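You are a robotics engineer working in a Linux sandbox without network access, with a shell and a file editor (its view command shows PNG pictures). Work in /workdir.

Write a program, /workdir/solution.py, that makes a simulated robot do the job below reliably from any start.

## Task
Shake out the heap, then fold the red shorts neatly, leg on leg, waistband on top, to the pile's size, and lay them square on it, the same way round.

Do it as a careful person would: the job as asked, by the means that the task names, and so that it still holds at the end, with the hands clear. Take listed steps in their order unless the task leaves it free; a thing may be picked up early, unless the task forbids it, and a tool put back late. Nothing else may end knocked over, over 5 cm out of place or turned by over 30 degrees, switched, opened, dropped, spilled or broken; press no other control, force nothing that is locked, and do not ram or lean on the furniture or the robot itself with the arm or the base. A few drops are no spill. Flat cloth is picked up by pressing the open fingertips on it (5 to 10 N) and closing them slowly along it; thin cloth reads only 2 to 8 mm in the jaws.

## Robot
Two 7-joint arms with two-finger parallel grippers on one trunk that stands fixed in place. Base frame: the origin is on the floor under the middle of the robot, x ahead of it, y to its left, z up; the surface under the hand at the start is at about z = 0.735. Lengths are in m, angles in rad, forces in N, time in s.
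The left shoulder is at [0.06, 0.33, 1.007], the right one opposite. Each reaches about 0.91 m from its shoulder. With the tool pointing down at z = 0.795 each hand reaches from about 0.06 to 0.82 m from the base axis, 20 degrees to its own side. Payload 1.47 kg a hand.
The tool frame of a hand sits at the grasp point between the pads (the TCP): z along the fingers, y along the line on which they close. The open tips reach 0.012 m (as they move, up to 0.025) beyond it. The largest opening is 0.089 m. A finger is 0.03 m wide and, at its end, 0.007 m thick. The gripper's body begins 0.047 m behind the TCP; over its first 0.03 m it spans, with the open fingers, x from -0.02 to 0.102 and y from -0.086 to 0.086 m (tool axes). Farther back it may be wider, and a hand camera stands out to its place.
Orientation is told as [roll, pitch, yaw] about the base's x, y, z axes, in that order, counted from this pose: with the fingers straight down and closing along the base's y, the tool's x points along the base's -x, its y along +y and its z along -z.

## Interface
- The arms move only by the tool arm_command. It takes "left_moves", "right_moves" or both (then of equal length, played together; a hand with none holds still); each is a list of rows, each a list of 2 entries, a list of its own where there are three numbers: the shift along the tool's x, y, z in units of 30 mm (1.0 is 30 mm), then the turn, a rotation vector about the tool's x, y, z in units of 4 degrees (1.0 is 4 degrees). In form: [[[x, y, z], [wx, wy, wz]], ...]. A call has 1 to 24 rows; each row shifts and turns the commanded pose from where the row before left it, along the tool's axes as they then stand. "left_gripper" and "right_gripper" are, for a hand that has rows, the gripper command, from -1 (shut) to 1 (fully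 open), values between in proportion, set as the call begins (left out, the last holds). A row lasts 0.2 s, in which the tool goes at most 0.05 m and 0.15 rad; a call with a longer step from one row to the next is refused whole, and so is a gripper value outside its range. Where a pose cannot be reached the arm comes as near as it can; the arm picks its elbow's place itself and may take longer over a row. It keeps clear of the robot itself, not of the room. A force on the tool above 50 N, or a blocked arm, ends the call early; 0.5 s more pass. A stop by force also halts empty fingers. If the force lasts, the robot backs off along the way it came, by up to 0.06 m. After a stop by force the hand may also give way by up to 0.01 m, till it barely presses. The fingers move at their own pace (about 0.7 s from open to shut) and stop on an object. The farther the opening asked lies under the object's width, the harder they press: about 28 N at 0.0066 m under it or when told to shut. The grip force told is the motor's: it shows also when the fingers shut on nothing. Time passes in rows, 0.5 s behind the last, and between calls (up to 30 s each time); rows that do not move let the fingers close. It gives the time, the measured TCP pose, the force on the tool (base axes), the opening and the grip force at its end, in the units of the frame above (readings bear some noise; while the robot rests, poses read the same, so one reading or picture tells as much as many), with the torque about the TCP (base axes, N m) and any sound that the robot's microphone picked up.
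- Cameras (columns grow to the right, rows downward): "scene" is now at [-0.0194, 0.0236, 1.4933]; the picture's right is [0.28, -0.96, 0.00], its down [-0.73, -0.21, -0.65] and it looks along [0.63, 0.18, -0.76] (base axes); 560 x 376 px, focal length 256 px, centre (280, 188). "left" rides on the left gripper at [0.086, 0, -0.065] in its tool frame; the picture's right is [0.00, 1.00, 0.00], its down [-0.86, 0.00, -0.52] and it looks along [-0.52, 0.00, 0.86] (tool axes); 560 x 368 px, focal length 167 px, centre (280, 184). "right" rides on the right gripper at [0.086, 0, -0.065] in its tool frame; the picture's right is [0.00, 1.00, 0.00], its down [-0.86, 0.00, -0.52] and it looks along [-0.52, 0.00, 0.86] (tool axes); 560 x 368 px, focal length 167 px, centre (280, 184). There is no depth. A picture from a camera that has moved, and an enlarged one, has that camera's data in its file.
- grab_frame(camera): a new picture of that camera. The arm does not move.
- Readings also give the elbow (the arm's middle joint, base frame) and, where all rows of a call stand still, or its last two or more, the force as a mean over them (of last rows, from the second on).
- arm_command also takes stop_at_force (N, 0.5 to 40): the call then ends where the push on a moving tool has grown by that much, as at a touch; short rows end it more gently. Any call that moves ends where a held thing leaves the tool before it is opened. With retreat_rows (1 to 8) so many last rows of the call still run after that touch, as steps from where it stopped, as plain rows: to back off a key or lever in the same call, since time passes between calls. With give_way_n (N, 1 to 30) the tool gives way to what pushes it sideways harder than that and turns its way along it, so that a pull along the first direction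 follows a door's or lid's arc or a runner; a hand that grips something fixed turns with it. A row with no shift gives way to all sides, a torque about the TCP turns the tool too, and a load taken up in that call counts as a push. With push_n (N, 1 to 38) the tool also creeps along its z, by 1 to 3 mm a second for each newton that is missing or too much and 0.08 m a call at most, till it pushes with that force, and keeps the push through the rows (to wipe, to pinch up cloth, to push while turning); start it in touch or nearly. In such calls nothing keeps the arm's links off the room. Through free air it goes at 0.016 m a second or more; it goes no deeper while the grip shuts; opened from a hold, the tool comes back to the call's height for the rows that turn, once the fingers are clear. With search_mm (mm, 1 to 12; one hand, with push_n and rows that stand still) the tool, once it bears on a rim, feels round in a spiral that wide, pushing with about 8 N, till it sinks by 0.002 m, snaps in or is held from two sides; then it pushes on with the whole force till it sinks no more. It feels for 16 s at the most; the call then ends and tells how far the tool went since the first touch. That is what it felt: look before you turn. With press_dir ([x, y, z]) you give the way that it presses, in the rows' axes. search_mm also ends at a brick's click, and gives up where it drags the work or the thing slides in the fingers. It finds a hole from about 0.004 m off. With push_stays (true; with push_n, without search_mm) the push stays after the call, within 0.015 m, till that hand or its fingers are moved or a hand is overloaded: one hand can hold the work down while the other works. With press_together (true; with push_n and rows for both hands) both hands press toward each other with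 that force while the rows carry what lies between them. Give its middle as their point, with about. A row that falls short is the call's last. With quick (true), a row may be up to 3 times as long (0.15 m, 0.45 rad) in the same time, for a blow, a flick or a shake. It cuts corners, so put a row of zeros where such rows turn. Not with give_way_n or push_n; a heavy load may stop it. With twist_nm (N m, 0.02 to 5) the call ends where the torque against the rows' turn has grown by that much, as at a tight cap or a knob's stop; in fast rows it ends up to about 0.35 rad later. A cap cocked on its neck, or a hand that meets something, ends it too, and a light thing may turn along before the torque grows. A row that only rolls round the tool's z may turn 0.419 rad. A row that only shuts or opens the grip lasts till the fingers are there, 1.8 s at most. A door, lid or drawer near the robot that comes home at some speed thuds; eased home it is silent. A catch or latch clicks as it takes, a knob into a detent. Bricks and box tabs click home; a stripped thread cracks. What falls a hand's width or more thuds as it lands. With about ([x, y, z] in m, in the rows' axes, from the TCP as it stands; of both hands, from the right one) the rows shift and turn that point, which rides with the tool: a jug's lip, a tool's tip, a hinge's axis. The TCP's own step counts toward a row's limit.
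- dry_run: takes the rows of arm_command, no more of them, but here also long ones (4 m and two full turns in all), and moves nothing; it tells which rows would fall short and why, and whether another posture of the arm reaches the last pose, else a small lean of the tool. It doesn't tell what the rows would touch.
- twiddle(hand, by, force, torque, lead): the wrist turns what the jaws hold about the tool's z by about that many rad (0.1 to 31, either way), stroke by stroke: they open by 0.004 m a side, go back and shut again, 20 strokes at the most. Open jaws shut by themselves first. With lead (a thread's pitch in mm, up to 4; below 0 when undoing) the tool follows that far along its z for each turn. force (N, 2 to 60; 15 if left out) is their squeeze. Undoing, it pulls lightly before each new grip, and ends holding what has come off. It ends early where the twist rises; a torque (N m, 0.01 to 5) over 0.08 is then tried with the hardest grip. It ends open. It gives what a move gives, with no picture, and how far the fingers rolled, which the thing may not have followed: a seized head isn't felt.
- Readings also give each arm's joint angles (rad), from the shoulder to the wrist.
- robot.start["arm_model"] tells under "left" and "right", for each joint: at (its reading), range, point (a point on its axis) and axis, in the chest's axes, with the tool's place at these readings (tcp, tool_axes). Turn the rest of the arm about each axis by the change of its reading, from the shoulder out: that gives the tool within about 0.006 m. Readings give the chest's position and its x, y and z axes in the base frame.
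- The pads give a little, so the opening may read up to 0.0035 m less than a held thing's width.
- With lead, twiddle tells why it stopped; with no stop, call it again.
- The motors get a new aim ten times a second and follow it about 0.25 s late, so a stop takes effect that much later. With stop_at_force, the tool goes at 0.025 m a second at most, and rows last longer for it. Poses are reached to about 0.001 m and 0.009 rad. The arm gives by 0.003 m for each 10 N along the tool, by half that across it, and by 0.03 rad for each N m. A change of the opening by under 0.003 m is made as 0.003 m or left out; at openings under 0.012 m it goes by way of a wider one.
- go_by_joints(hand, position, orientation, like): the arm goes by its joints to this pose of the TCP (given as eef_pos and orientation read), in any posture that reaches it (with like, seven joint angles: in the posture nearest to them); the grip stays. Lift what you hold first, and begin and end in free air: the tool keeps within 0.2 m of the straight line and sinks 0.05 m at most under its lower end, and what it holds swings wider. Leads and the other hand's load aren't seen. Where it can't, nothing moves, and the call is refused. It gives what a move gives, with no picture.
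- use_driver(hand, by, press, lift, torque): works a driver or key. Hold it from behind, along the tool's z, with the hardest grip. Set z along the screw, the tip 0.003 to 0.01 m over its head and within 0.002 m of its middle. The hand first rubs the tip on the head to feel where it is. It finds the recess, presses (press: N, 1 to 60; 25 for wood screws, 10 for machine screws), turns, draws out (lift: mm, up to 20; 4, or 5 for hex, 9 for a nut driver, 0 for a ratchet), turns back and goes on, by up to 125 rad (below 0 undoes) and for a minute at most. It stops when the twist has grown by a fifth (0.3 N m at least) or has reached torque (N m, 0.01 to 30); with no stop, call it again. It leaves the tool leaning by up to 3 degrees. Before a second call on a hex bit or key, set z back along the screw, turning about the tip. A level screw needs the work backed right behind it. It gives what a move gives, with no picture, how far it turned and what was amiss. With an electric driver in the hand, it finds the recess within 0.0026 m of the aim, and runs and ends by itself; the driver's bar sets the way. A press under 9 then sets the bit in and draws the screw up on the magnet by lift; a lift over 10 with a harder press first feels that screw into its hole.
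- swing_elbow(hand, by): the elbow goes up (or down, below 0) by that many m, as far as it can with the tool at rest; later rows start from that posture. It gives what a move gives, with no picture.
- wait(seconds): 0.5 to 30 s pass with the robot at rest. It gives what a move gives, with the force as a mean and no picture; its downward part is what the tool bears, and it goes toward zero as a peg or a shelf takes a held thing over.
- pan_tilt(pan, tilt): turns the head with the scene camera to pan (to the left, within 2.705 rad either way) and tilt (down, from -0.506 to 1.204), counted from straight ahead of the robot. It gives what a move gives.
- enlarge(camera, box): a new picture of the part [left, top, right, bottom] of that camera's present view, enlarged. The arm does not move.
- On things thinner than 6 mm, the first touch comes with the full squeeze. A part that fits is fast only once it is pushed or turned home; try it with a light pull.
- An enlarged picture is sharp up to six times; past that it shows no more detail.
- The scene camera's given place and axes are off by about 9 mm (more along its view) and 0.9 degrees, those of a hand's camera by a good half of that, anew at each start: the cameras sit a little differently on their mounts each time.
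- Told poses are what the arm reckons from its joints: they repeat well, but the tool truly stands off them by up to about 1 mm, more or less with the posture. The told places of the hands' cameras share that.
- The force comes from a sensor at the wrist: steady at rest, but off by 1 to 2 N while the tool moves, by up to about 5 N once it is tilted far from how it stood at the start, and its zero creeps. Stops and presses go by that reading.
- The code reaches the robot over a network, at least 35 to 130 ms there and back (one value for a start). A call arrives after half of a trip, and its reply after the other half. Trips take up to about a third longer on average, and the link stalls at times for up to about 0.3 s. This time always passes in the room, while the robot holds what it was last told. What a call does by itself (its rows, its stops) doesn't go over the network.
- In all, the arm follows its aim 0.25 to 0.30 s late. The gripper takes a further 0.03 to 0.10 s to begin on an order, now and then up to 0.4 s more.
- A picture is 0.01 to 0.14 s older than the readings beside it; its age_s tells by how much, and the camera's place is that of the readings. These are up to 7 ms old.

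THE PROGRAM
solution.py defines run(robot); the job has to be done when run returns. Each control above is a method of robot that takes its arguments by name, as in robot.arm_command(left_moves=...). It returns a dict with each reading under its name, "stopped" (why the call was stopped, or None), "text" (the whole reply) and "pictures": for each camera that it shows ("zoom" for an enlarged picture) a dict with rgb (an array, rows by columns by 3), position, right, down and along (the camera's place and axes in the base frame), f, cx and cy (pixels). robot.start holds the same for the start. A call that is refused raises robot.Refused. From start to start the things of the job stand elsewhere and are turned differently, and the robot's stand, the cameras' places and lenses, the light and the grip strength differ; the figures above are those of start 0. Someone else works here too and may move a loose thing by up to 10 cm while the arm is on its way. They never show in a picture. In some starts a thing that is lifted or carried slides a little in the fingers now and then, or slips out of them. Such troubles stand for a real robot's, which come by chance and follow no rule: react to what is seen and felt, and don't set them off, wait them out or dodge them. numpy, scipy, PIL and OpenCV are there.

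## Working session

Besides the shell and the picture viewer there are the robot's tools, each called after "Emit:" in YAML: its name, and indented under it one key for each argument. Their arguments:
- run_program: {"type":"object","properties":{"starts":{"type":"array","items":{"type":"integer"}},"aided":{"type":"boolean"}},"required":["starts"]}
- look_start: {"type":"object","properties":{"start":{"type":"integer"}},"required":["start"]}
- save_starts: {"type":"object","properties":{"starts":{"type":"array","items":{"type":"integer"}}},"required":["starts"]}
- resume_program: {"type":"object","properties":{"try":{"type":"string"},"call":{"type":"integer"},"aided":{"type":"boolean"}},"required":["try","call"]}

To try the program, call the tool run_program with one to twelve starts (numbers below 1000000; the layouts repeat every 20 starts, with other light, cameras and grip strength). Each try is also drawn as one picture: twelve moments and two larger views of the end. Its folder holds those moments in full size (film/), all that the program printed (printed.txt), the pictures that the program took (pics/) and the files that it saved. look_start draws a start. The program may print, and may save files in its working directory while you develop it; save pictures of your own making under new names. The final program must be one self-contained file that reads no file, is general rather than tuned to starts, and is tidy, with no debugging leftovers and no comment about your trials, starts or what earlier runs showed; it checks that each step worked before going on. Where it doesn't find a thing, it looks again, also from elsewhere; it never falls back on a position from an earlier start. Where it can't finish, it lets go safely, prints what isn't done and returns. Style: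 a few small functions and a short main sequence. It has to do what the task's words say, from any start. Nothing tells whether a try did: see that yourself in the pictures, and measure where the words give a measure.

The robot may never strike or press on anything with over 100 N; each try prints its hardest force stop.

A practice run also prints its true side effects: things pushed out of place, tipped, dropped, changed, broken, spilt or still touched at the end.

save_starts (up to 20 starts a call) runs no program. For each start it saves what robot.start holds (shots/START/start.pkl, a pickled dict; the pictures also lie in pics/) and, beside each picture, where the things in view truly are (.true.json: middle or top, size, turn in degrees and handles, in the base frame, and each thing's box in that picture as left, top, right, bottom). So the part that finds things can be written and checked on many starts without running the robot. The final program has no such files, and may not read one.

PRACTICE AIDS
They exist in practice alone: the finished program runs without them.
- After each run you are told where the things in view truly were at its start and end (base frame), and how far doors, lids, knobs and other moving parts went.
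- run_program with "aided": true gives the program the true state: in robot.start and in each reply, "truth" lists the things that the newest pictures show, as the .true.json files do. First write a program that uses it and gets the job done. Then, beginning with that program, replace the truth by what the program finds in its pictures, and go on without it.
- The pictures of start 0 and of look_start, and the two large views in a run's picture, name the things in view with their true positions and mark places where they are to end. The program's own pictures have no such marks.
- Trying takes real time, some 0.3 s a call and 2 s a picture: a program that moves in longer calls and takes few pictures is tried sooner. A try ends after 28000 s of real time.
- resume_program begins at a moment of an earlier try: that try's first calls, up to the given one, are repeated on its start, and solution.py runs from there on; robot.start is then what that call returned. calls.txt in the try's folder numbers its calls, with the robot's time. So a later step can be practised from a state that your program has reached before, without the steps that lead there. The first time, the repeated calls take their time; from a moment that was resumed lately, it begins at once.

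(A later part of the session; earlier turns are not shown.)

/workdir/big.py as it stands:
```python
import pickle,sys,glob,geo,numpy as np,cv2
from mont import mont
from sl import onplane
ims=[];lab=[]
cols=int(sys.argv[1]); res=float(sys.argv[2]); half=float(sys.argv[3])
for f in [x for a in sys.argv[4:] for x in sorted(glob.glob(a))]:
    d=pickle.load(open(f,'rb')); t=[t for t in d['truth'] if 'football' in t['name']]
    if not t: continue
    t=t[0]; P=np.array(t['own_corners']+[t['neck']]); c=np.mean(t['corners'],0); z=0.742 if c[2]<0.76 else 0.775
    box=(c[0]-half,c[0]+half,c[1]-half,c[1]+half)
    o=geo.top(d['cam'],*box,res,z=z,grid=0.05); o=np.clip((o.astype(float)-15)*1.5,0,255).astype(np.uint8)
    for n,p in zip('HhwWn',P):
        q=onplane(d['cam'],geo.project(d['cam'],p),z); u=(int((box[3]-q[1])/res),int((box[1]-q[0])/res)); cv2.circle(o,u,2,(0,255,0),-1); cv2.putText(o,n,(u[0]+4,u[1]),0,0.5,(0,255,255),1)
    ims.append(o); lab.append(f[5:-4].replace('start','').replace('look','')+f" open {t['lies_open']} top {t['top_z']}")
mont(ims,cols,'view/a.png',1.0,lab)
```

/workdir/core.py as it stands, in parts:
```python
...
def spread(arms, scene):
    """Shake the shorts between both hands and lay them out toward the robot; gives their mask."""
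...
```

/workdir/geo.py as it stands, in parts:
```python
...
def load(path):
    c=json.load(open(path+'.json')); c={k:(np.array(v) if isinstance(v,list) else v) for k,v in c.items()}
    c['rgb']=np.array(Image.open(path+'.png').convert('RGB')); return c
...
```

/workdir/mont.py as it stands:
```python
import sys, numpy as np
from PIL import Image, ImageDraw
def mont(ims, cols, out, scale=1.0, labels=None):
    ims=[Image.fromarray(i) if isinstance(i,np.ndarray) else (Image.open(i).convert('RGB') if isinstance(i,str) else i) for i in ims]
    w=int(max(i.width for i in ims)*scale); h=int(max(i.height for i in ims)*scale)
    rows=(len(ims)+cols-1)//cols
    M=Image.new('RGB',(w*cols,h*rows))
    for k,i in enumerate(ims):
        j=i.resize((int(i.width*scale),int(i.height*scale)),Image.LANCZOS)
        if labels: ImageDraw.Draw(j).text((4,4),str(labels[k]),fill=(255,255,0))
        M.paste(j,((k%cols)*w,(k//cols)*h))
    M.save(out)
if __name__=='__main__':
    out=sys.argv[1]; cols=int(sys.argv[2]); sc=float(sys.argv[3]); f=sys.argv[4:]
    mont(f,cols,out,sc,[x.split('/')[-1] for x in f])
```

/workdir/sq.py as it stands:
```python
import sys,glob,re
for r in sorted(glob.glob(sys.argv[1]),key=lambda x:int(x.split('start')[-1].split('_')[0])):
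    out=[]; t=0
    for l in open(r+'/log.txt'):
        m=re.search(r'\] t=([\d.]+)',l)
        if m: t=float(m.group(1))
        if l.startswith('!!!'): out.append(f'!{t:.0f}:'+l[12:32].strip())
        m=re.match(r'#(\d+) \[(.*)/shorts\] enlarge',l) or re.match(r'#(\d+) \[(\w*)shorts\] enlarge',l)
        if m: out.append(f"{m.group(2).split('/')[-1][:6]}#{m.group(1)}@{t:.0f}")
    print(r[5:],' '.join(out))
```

```bash
cd /workdir && sed -n 283,330p core.py; python3 sq.py 'runs/008*'
```

```text
    end = across[along > along.max() - depth]
    return np.array([along.max(), (end.min() + end.max()) / 2])


def fingertip_misfit(picture, place, axes):
    """A function of the camera's error: how far the shut fingertips are seen from where they are."""
    at, scale = project(picture, place), picture["f"] / np.linalg.norm(place - picture["position"])
    direction = heading(bearing(project(picture, place + axes.apply([0, 0, 0.01])) - at))
    rgb = cv2.GaussianBlur(picture["rgb"], (0, 0), 1.2).astype(float)
    dark = (rgb.max(-1) < 0.5 * np.percentile(rgb[..., 0], 70)) & (np.ptp(rgb, axis=-1) < 0.25 * rgb.max(-1) + 4)
    dark = cv2.morphologyEx(dark.astype(np.uint8), cv2.MORPH_OPEN, np.ones((7, 7)))
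    count, labels, stats, middles = cv2.connectedComponentsWithStats(dark)
    large = [i for i in range(1, count) if stats[i, 4] > (0.02 * scale) ** 2]
    if not large:
        return lambda error: np.zeros(2)
    finger = min(large, key=lambda i: np.linalg.norm(middles[i] - at + 0.015 * scale * direction))
    seen = finger_end(np.argwhere(labels == finger)[:, ::-1] + 0.5, direction, 0.018 * scale)
    tips = place + axes.apply(list(itertools.product((-0.015, 0.015), (-0.007, 0.007), (0.012, 0.022))))
    return lambda error: (finger_end(project(corrected(picture, error), tips), direction, 0.018 * scale) - seen) / scale


class Scene:
    """What the head camera tells about the table, the pile and the shorts."""

    def __init__(self, robot, arms):
        self.robot, self.error = robot, np.zeros(6)
        robot.pan_tilt(pan=0.1, tilt=0.9)
        self.camera = robot.grab_frame(camera="scene")["pictures"]["scene"]
        self.calibrate(arms)
        arms.park()
        self.survey()

    def zoom(self, low, high):
        box = np.clip([*low, *high], 0, self.camera["rgb"].shape[1::-1] * 2).astype(int).tolist()
        return corrected(self.robot.enlarge(camera="scene", box=box)["pictures"]["zoom"], self.error)

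    def calibrate(self, arms):
        """Find how the camera sits on its mount by showing it the fingertips."""
        misfits = []
        for left, right in (([0.45, 0.42, 0.91], [0.42, -0.02, 0.93]), ([0.62, 0.2, 0.93], [0.6, -0.2, 0.91]),
                            ([0.42, 0.1, 0.93], [0.42, -0.42, 0.91])):
            arms.move({"left": [*left, -1.1, 0.4, -0.8], "right": [*right, 1.1, 0.4, 0.8]}, grip=SHUT)
            for hand in HANDS:
                at = project(self.camera, arms.place(hand) + arms.axes(hand).apply([0, 0, 0.01]))
                misfits.append(fingertip_misfit(self.zoom(at - [47, 31], at + [47, 31]), arms.place(hand), arms.axes(hand)))
        self.error = least_squares(
            lambda error: np.concatenate([error[:3] / 0.006, error[3:] / 0.01] + [f(error) / 0.0015 for f in misfits]),
            np.zeros(6), loss="soft_l1").x
008_start0 grasp_#17@20 drag_o#23@41 drag_o#32@62 spread#42@90 drag_o#52@122 spread#62@150 spread#73@178 spread#86@216 drag_o#97@252 spread#107@280 spread#118@306 spread#130@340
008_start1 grasp_#17@23 drag_o#23@44 drag_o#32@66 !83:the cloth slipped fr grasp_#43@100 drag_o#49@122 drag_o#58@149 spread#68@171 !188:the fingers missed t grasp_#79@208 drag_o#85@225 drag_o#94@250 spread#104@274 spread#115@307
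008_start2 grasp_#17@22 drag_o#23@43 drag_o#32@64 spread#42@89 drag_o#52@120 spread#62@143 spread#73@171 spread#84@198 drag_o#95@228 drag_o#106@257 spread#116@282 drag_o#126@309 drag_o#135@331
008_start5 grasp_#17@20 drag_o#23@42 drag_o#32@63 spread#42@90 spread#53@121 spread#64@151 take_w#83@194 take_h#96@223 folded#110@258
008_start6 grasp_#16@19 drag_o#22@39 drag_o#31@60 spread#41@87 drag_o#51@116 spread#61@144 spread#73@176 spread#85@210 shake_#88@217 drag_o#96@241 spread#106@266 drag_o#116@298 !318:the cloth slipped fr grasp_#129@338
008_start7 grasp_#17@19 drag_o#23@38 drag_o#32@58 !76:the cloth slipped fr grasp_#43@90 drag_o#49@109 drag_o#58@131 spread#69@160 !178:the fingers missed t grasp_#83@199 drag_o#89@221 drag_o#98@243 spread#109@272 spread#121@304 !320:the fingers missed t
008_start8 grasp_#17@22 drag_o#23@40 drag_o#32@61 spread#42@85 drag_o#52@111 drag_o#61@136 spread#71@159 spread#82@188 take_w#101@235 take_h#113@259 folded#128@290 !312:the cloth slipped fr grasp_#143@336
008_start9 grasp_#17@23 drag_o#23@43 drag_o#32@64 !84:the cloth slipped fr grasp_#43@98 drag_o#49@119 drag_o#58@144 !163:the cloth slipped fr grasp_#69@178 drag_o#75@196 drag_o#84@221 !242:the cloth slipped fr
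008_start11 grasp_#17@22 drag_o#23@44 drag_o#32@70 spread#42@99 !124:the cloth slipped fr grasp_#57@144 drag_o#63@162 drag_o#72@183 spread#82@206 spread#93@232 !252:the fingers missed t grasp_#105@274 !290:the cloth slipped fr
008_start12 grasp_#17@24 drag_o#23@46 drag_o#32@69 spread#42@98 spread#53@125 spread#64@158 take_w#83@212 take_h#96@241 folded#110@274
008_start13 grasp_#17@19 drag_o#23@37 drag_o#32@61 spread#42@88 spread#53@115 spread#64@143 take_w#84@195 take_h#96@219 folded#110@252 !260:an arm did not get t grasp_#117@269 drag_o#127@292 !309:the cloth slipped fr grasp_#135@314 drag_o#141@333
008_start14 grasp_#17@22 drag_o#23@41 drag_o#32@67 spread#42@91 spread#53@122 spread#66@154 take_w#85@201 take_h#97@227 !227:the legs do not lie grasp_#103@243 drag_o#109@262 drag_o#118@285 spread#128@308 spread#139@336
```

```bash
cd /workdir && ls runs/008_start5 runs/008_start12 && python3 sl.py 5 0.9 'runs/008_start5/look*' 
```

```text
runs/008_start12:
calls.txt
film
film.png
log.txt
look01_pile.pkl
look02_grasp_heap.pkl
look03_drag_out.pkl
look04_drag_out.pkl
look05_spread.pkl
look06_spread.pkl
look07_spread.pkl
look08_x_hang_and_lay_shake.pkl
look09_take_waist_corners.pkl
look10_x_take_waist_corners_pinch.pkl
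look11_x_hang_and_lay_shake.pkl
look12_take_hem_corners.pkl
look13_x_take_hem_corners_pinch.pkl
look14_x_lay_doubled_shake.pkl
look15_folded_piece.pkl
look16_pile.pkl
look17_x_fold_onto_pile_pinch.pkl
look18_x_fold_onto_pile_stay.pkl
look19_x_fold_onto_pile_let_go.pkl
look20_pile.pkl
pics
printed.txt
solution.py

runs/008_start5:
calls.txt
film
film.png
log.txt
look01_pile.pkl
look02_grasp_heap.pkl
look03_drag_out.pkl
look04_drag_out.pkl
look05_spread.pkl
look06_spread.pkl
look07_spread.pkl
look08_x_hang_and_lay_shake.pkl
look09_take_waist_corners.pkl
look10_x_take_waist_corners_pinch.pkl
look11_x_hang_and_lay_shake.pkl
look12_take_hem_corners.pkl
look13_x_take_hem_corners_pinch.pkl
look14_x_lay_doubled_shake.pkl
look15_folded_piece.pkl
look16_pile.pkl
look17_x_fold_onto_pile_pinch.pkl
look18_x_fold_onto_pile_stay.pkl
look19_x_fold_onto_pile_let_go.pkl
look20_pile.pkl
pics
printed.txt
solution.py
```

View /workdir/view/a.png

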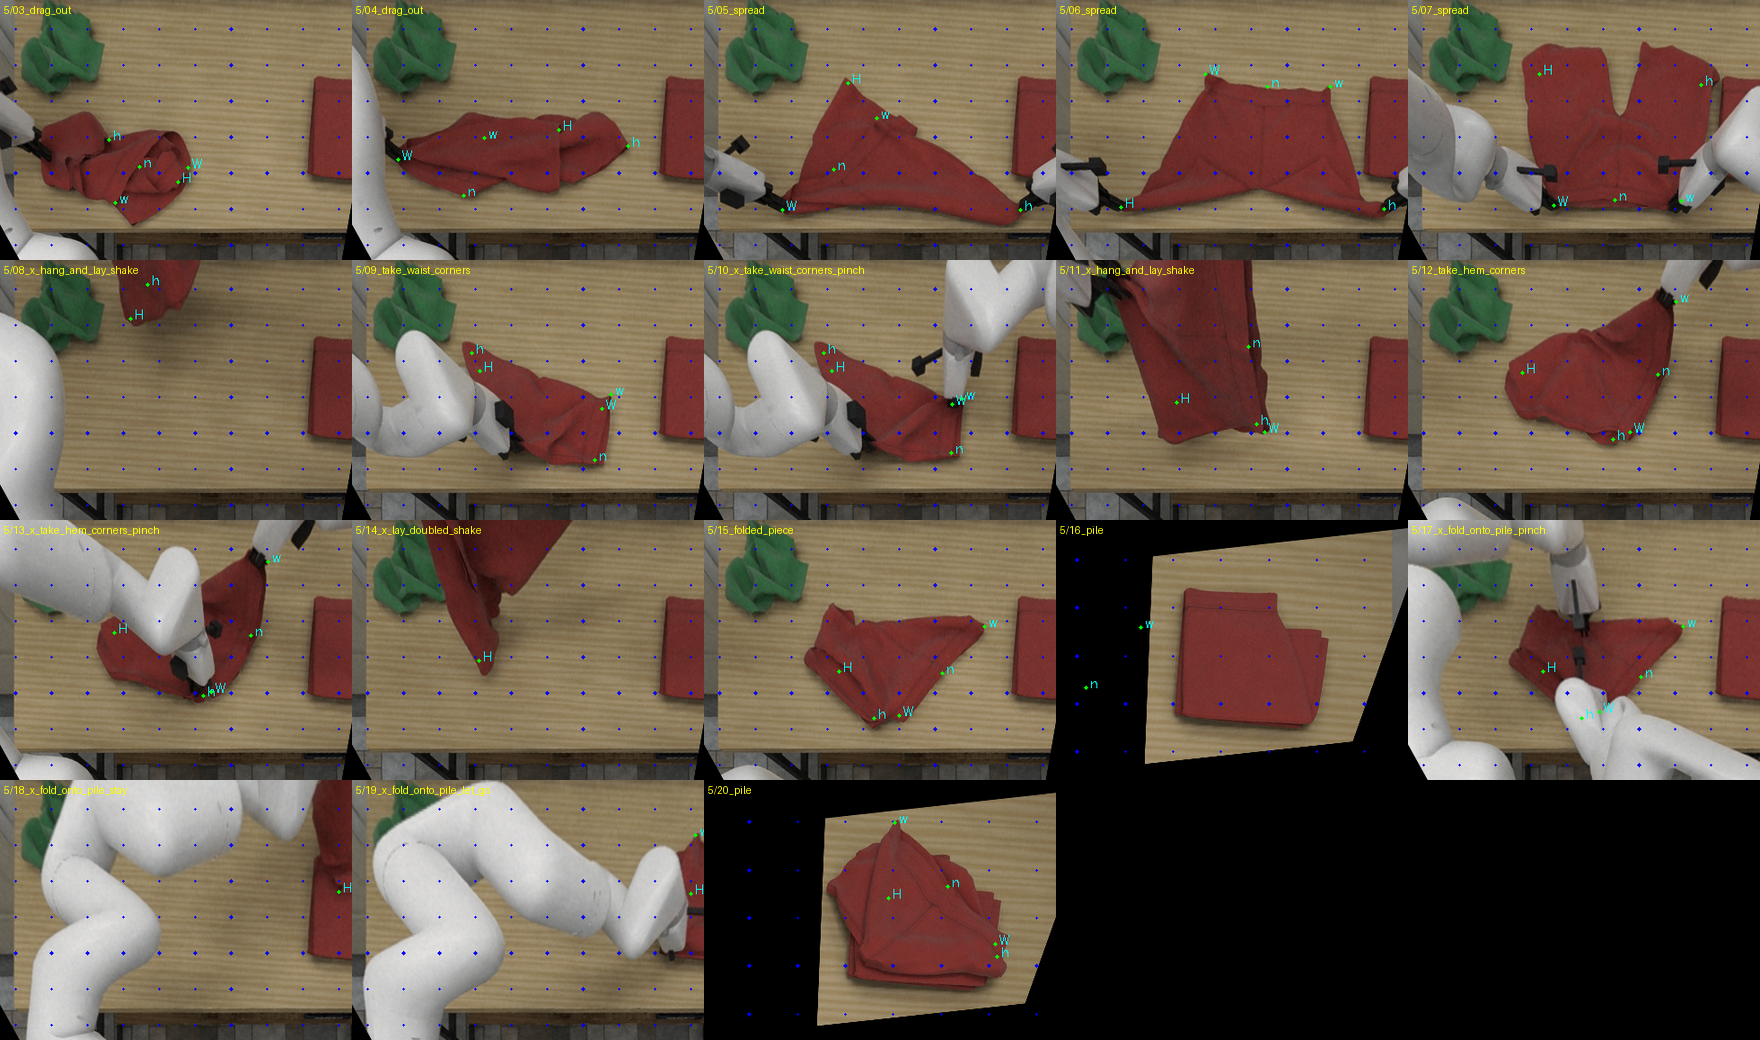

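```bash
cd /workdir && python3 sl.py 6 0.8 'runs/008_start0/look*' 'runs/008_start2/look*' 'runs/008_start6/look*'; for r in runs/003* runs/004* runs/005*; do echo $r $(grep -o 't=[0-9.]* w=[0-9]*' $r/log.txt | tail -1); done
```

```text
runs/003_start0
runs/004_start0
runs/004_start1
runs/004_start4
runs/005_start0
runs/005_start1
runs/005_start10
runs/005_start12
runs/005_start2
runs/005_start3
runs/005_start4
runs/005_start5
runs/005_start6
runs/005_start7
runs/005_start8
runs/005_start9grep: runs/003_start0/log.txt: No such file or directory
grep: runs/004_start0/log.txt: No such file or directory
grep: runs/004_start1/log.txt: No such file or directory
grep: runs/004_start4/log.txt: No such file or directory
grep: runs/005_start0/log.txt: No such file or directory
grep: runs/005_start1/log.txt: No such file or directory
grep: runs/005_start10/log.txt: No such file or directory
grep: runs/005_start12/log.txt: No such file or directory
grep: runs/005_start2/log.txt: No such file or directory
grep: runs/005_start3/log.txt: No such file or directory
grep: runs/005_start4/log.txt: No such file or directory
grep: runs/005_start5/log.txt: No such file or directory
grep: runs/005_start6/log.txt: No such file or directory
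grep: runs/005_start7/log.txt: No such file or directory
grep: runs/005_start8/log.txt: No such file or directory
grep: runs/005_start9/log.txt: No such file or directory
```

View /workdir/view/a.png

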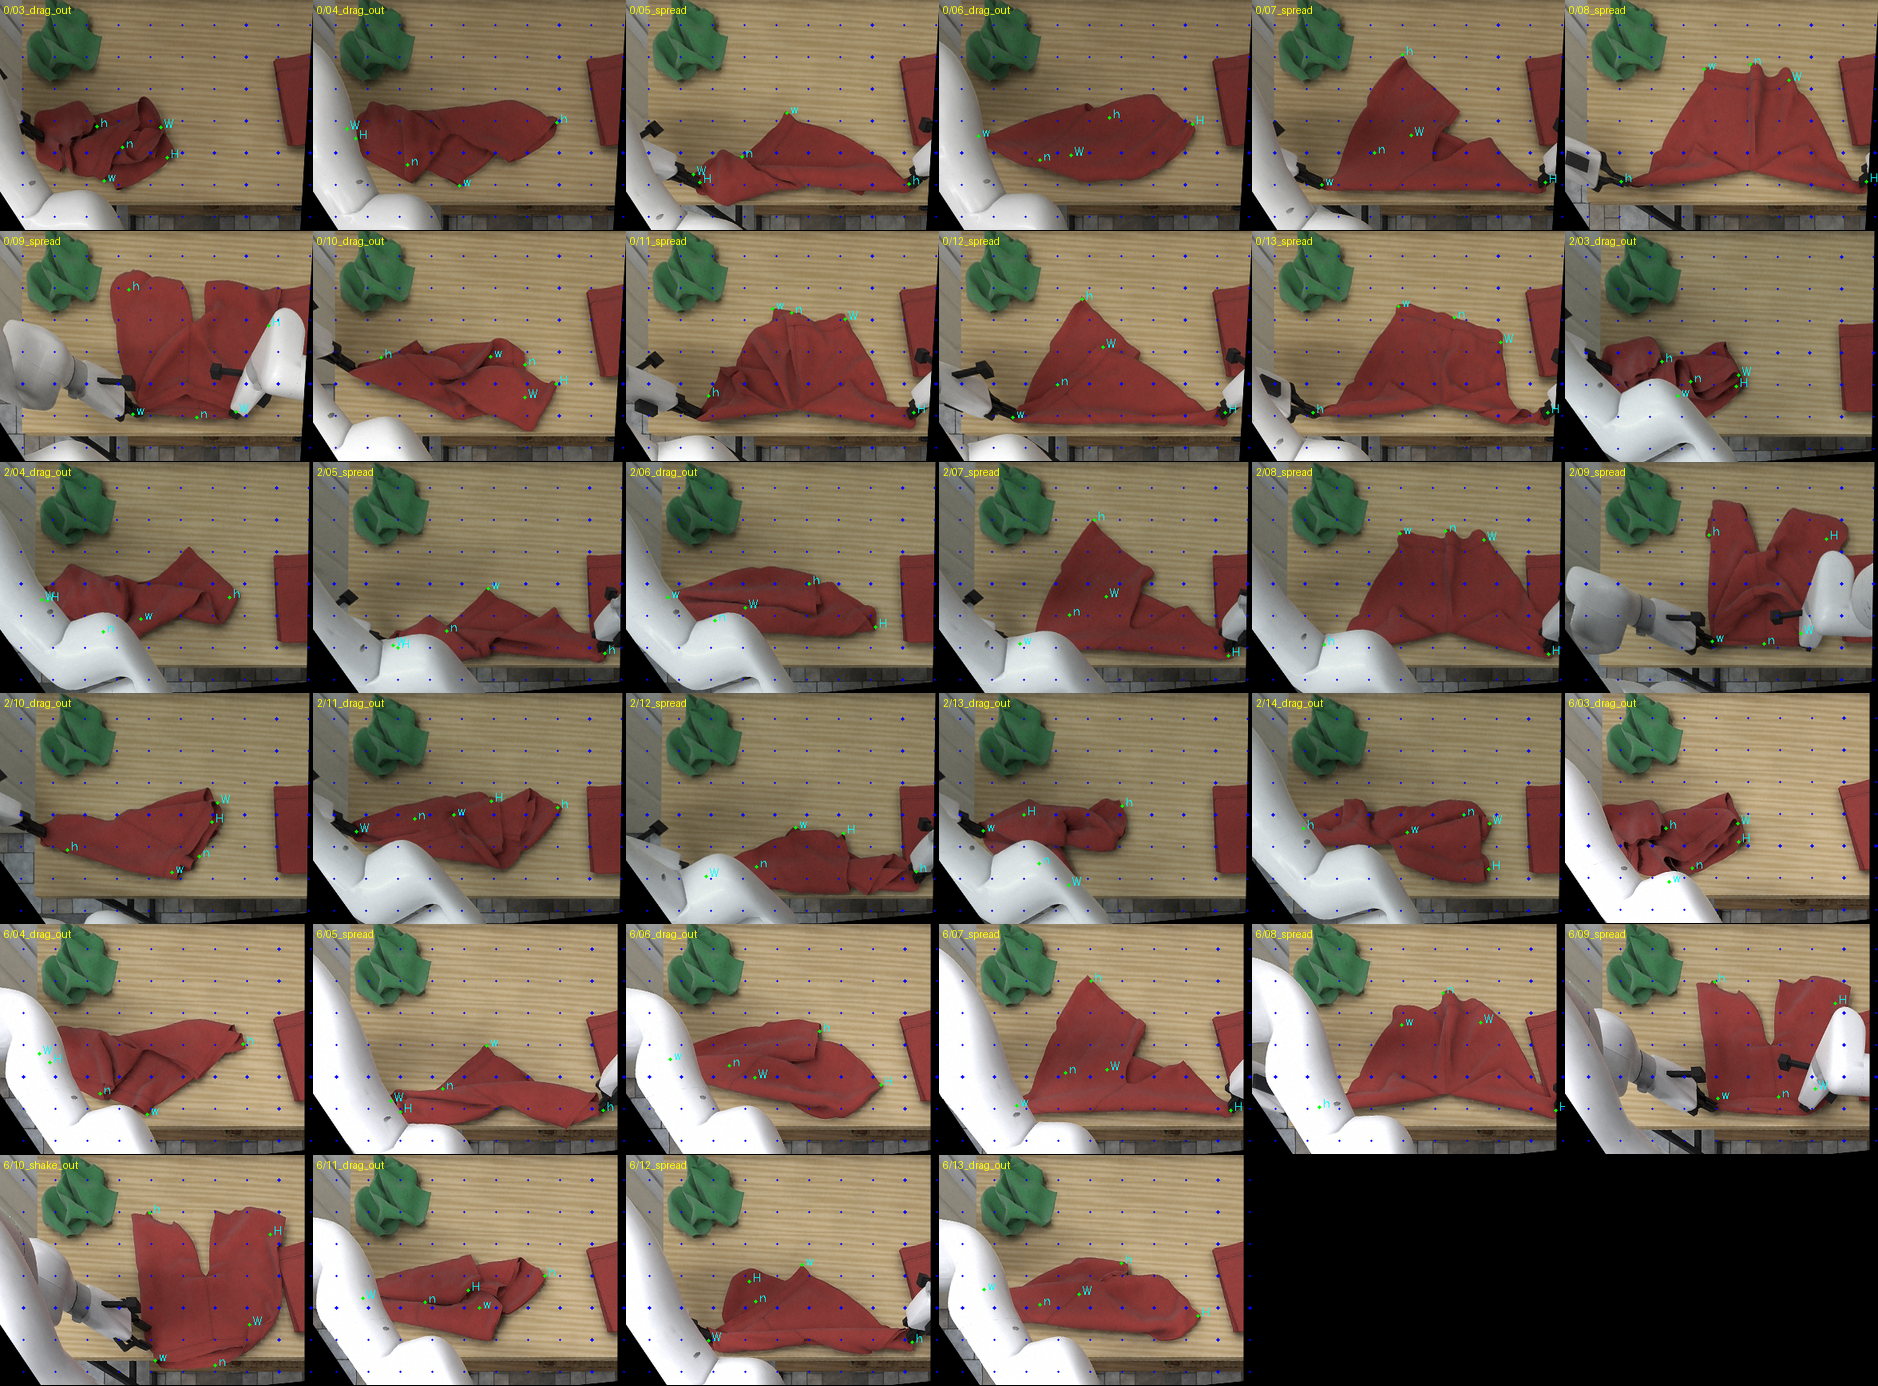

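```bash
cd /workdir && python3 big.py 4 0.0015 0.34 runs/008_start5/look07* runs/008_start12/look07* runs/008_start13/look07* runs/008_start14/look07* runs/008_start8/look09* runs/008_start0/look09* runs/008_start2/look09* runs/008_start6/look10*; python3 - <<'E'
import glob,pickle,numpy as np
for f in sorted(glob.glob('/workdir/runs/00[78]*/look*spread.pkl')):
    d=pickle.load(open(f,'rb')); t=[t for t in d['truth'] if 'football' in t['name']]
    if not t: continue
    t=t[0]; L=np.array(d['now']['left_eef_pos']); R=np.array(d['now']['right_eef_pos']); P=np.array(t['own_corners'])
    dl=np.linalg.norm(P-L,axis=1); dr=np.linalg.norm(P-R,axis=1)
    print(f[14:-11], 'HhwW'[dl.argmin()], round(dl.min(),3), 'HhwW'[dr.argmin()], round(dr.min(),3), 'width',round(np.linalg.norm(L-R),3), 'waist', round(np.linalg.norm(P[2]-P[3]),3), t['lies_open'], d['now']['left_opening'], d['now']['right_opening'])
E
```

```text
007_start0/look05 H 0.03 h 0.027 width 0.613 waist 0.368 0.43 0.0035 0.0039
007_start0/look07 w 0.015 H 0.024 width 0.642 waist 0.304 0.45 0.0031 0.0035
007_start0/look09 h 0.021 H 0.062 width 0.611 waist 0.371 0.71 0.0023 0.0039
007_start1/look05 H 0.009 h 0.006 width 0.662 waist 0.253 0.68 0.004 0.004
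007_start1/look06 W 0.021 h 0.006 width 0.621 waist 0.35 0.55 0.0029 0.004
007_start1/look07 H 0.011 h 0.007 width 0.654 waist 0.342 0.67 0.0035 0.004
007_start10/look05 H 0.038 h 0.013 width 0.604 waist 0.37 0.59 0.0051 0.0035
007_start10/look07 w 0.016 H 0.034 width 0.604 waist 0.335 0.5 0.0035 0.0047
007_start10/look09 W 0.02 h 0.028 width 0.613 waist 0.27 0.61 0.0043 0.0047
007_start10/look10 H 0.031 h 0.029 width 0.647 waist 0.292 0.67 0.0039 0.0043
007_start11/look05 H 0.026 h 0.017 width 0.654 waist 0.301 0.7 0.0043 0.004
007_start12/look05 H 0.011 w 0.018 width 0.624 waist 0.289 0.64 0.0039 0.0031
007_start12/look06 H 0.012 h 0.014 width 0.659 waist 0.32 0.67 0.0039 0.0031
007_start13/look05 H 0.01 w 0.047 width 0.619 waist 0.361 0.55 0.0039 0.0021
007_start13/look06 H 0.01 h 0.015 width 0.664 waist 0.285 0.67 0.0039 0.0032
007_start2/look05 H 0.022 h 0.041 width 0.612 waist 0.298 0.46 0.0033 0.0041
007_start2/look07 w 0.031 H 0.005 width 0.58 waist 0.233 0.61 0.0048 0.0037
007_start2/look08 h 0.01 H 0.004 width 0.684 waist 0.264 0.67 0.0037 0.0033
007_start3/look05 H 0.011 w 0.045 width 0.613 waist 0.374 0.53 0.0035 0.0032
007_start3/look07 h 0.031 H 0.046 width 0.631 waist 0.176 0.37 0.0035 0.0048
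007_start3/look10 h 0.026 W 0.059 width 0.587 waist 0.269 0.4 0.0045 0.0038
007_start4/look05 W 0.081 h 0.011 width 0.633 waist 0.354 0.51 0.0021 0.0065
007_start4/look07 H 0.016 w 0.039 width 0.645 waist 0.372 0.44 0.0036 0.0036
007_start4/look09 W 0.017 h 0.017 width 0.627 waist 0.315 0.59 0.0039 0.0044
007_start4/look10 H 0.015 h 0.016 width 0.671 waist 0.336 0.66 0.0036 0.0044
007_start5/look05 W 0.019 h 0.017 width 0.63 waist 0.299 0.43 0.0052 0.0041
007_start5/look07 w 0.058 H 0.012 width 0.588 waist 0.233 0.57 0.0028 0.0032
007_start5/look08 h 0.015 H 0.012 width 0.666 waist 0.299 0.68 0.0032 0.0032
007_start6/look05 H 0.033 h 0.01 width 0.603 waist 0.367 0.49 0.0048 0.0037
007_start6/look07 w 0.017 H 0.002 width 0.617 waist 0.289 0.62 0.0037 0.0037
007_start6/look08 h 0.012 H 0.002 width 0.691 waist 0.285 0.66 0.0031 0.0037
007_start7/look05 H 0.037 w 0.015 width 0.617 waist 0.326 0.56 0.0043 0.0031
007_start7/look06 H 0.037 h 0.016 width 0.653 waist 0.347 0.6 0.0043 0.0031
008_start0/look05 W 0.022 h 0.032 width 0.658 waist 0.342 0.42 0.0031 0.0031
008_start0/look07 w 0.027 H 0.009 width 0.682 waist 0.314 0.6 0.0027 0.0035
008_start0/look08 h 0.013 H 0.007 width 0.728 waist 0.263 0.67 0.0023 0.0035
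008_start0/look09 w 0.026 W 0.021 width 0.304 waist 0.317 0.76 0.002 0.0016
008_start0/look11 h 0.096 H 0.009 width 0.653 waist 0.23 0.62 0.0023 0.0031
008_start0/look12 w 0.032 H 0.01 width 0.645 waist 0.354 0.54 0.0035 0.0031
008_start0/look13 h 0.014 H 0.01 width 0.704 waist 0.34 0.6 0.0027 0.0031
008_start1/look08 h 0.017 H 0.124 width 0.64 waist 0.361 0.62 0.0029 0.004
008_start1/look12 H 0.012 h 0.045 width 0.685 waist 0.244 0.66 0.0035 0.004
008_start1/look13 W 0.019 w 0.032 width 0.335 waist 0.359 0.85 0.0029 0.0029
008_start11/look05 W 0.026 h 0.047 width 0.652 waist 0.347 0.5 0.0025 0.004
008_start11/look09 h 0.026 W 0.033 width 0.661 waist 0.29 0.6 0.0031 0.004
008_start11/look10 h 0.026 H 0.02 width 0.707 waist 0.276 0.66 0.0031 0.0028
008_start12/look05 H 0.023 w 0.047 width 0.67 waist 0.347 0.56 0.0023 0.0023
008_start12/look06 H 0.023 h 0.013 width 0.709 waist 0.255 0.64 0.0023 0.0023
008_start12/look07 W 0.023 w 0.031 width 0.323 waist 0.342 0.74 0.0023 0.0021
008_start13/look05 H 0.03 w 0.046 width 0.663 waist 0.361 0.58 0.0037 0.0021
008_start13/look06 H 0.031 h 0.016 width 0.722 waist 0.259 0.66 0.0037 0.0023
008_start13/look07 W 0.031 w 0.03 width 0.346 waist 0.356 0.77 0.0021 0.0021
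008_start14/look05 H 0.01 w 0.033 width 0.652 waist 0.304 0.6 0.0041 0.0028
008_start14/look06 H 0.01 h 0.017 width 0.698 waist 0.283 0.68 0.0041 0.0036
008_start14/look07 W 0.03 w 0.02 width 0.317 waist 0.336 0.8 0.0099 0.0028
008_start14/look16 H 0.025 w 0.029 width 0.642 waist 0.335 0.59 0.0048 0.0032
008_start14/look17 H 0.025 h 0.013 width 0.681 waist 0.274 0.65 0.0048 0.0032
008_start2/look05 W 0.016 h 0.05 width 0.631 waist 0.33 0.36 0.0037 0.003
008_start2/look07 w 0.02 H 0.043 width 0.64 waist 0.297 0.57 0.003 0.0033
008_start2/look08 h 0.011 H 0.04 width 0.673 waist 0.262 0.68 0.003 0.0033
008_start2/look09 w 0.033 W 0.047 width 0.294 waist 0.279 0.63 0.0085 0.0019
008_start2/look12 W 0.022 h 0.022 width 0.65 waist 0.306 0.35 0.003 0.0041
008_start5/look05 W 0.023 h 0.027 width 0.658 waist 0.349 0.54 0.002 0.0036
008_start5/look06 H 0.028 h 0.028 width 0.73 waist 0.342 0.68 0.0015 0.0028
008_start5/look07 W 0.033 w 0.022 width 0.341 waist 0.35 0.81 0.002 0.0088
008_start6/look05 W 0.018 h 0.037 width 0.637 waist 0.333 0.36 0.0041 0.0031
008_start6/look07 w 0.019 H 0.039 width 0.658 waist 0.287 0.59 0.0027 0.0037
008_start6/look08 h 0.024 H 0.041 width 0.736 waist 0.249 0.63 0.0027 0.0037
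008_start6/look09 w 0.046 W 0.072 width 0.295 waist 0.305 0.68 0.0031 0.0027
008_start6/look12 W 0.05 h 0.039 width 0.606 waist 0.372 0.45 0.0024 0.0037
008_start7/look08 h 0.03 H 0.014 width 0.695 waist 0.302 0.68 0.0031 0.0043
008_start7/look12 h 0.032 W 0.032 width 0.647 waist 0.358 0.56 0.0041 0.0036
008_start7/look13 h 0.029 H 0.017 width 0.683 waist 0.32 0.64 0.0036 0.0036
008_start8/look05 W 0.035 h 0.06 width 0.589 waist 0.303 0.43 0.0047 0.0037
008_start8/look08 h 0.031 H 0.064 width 0.649 waist 0.364 0.65 0.0031 0.0031
008_start8/look09 w 0.037 W 0.021 width 0.322 waist 0.325 0.71 0.0099 0.0028
```

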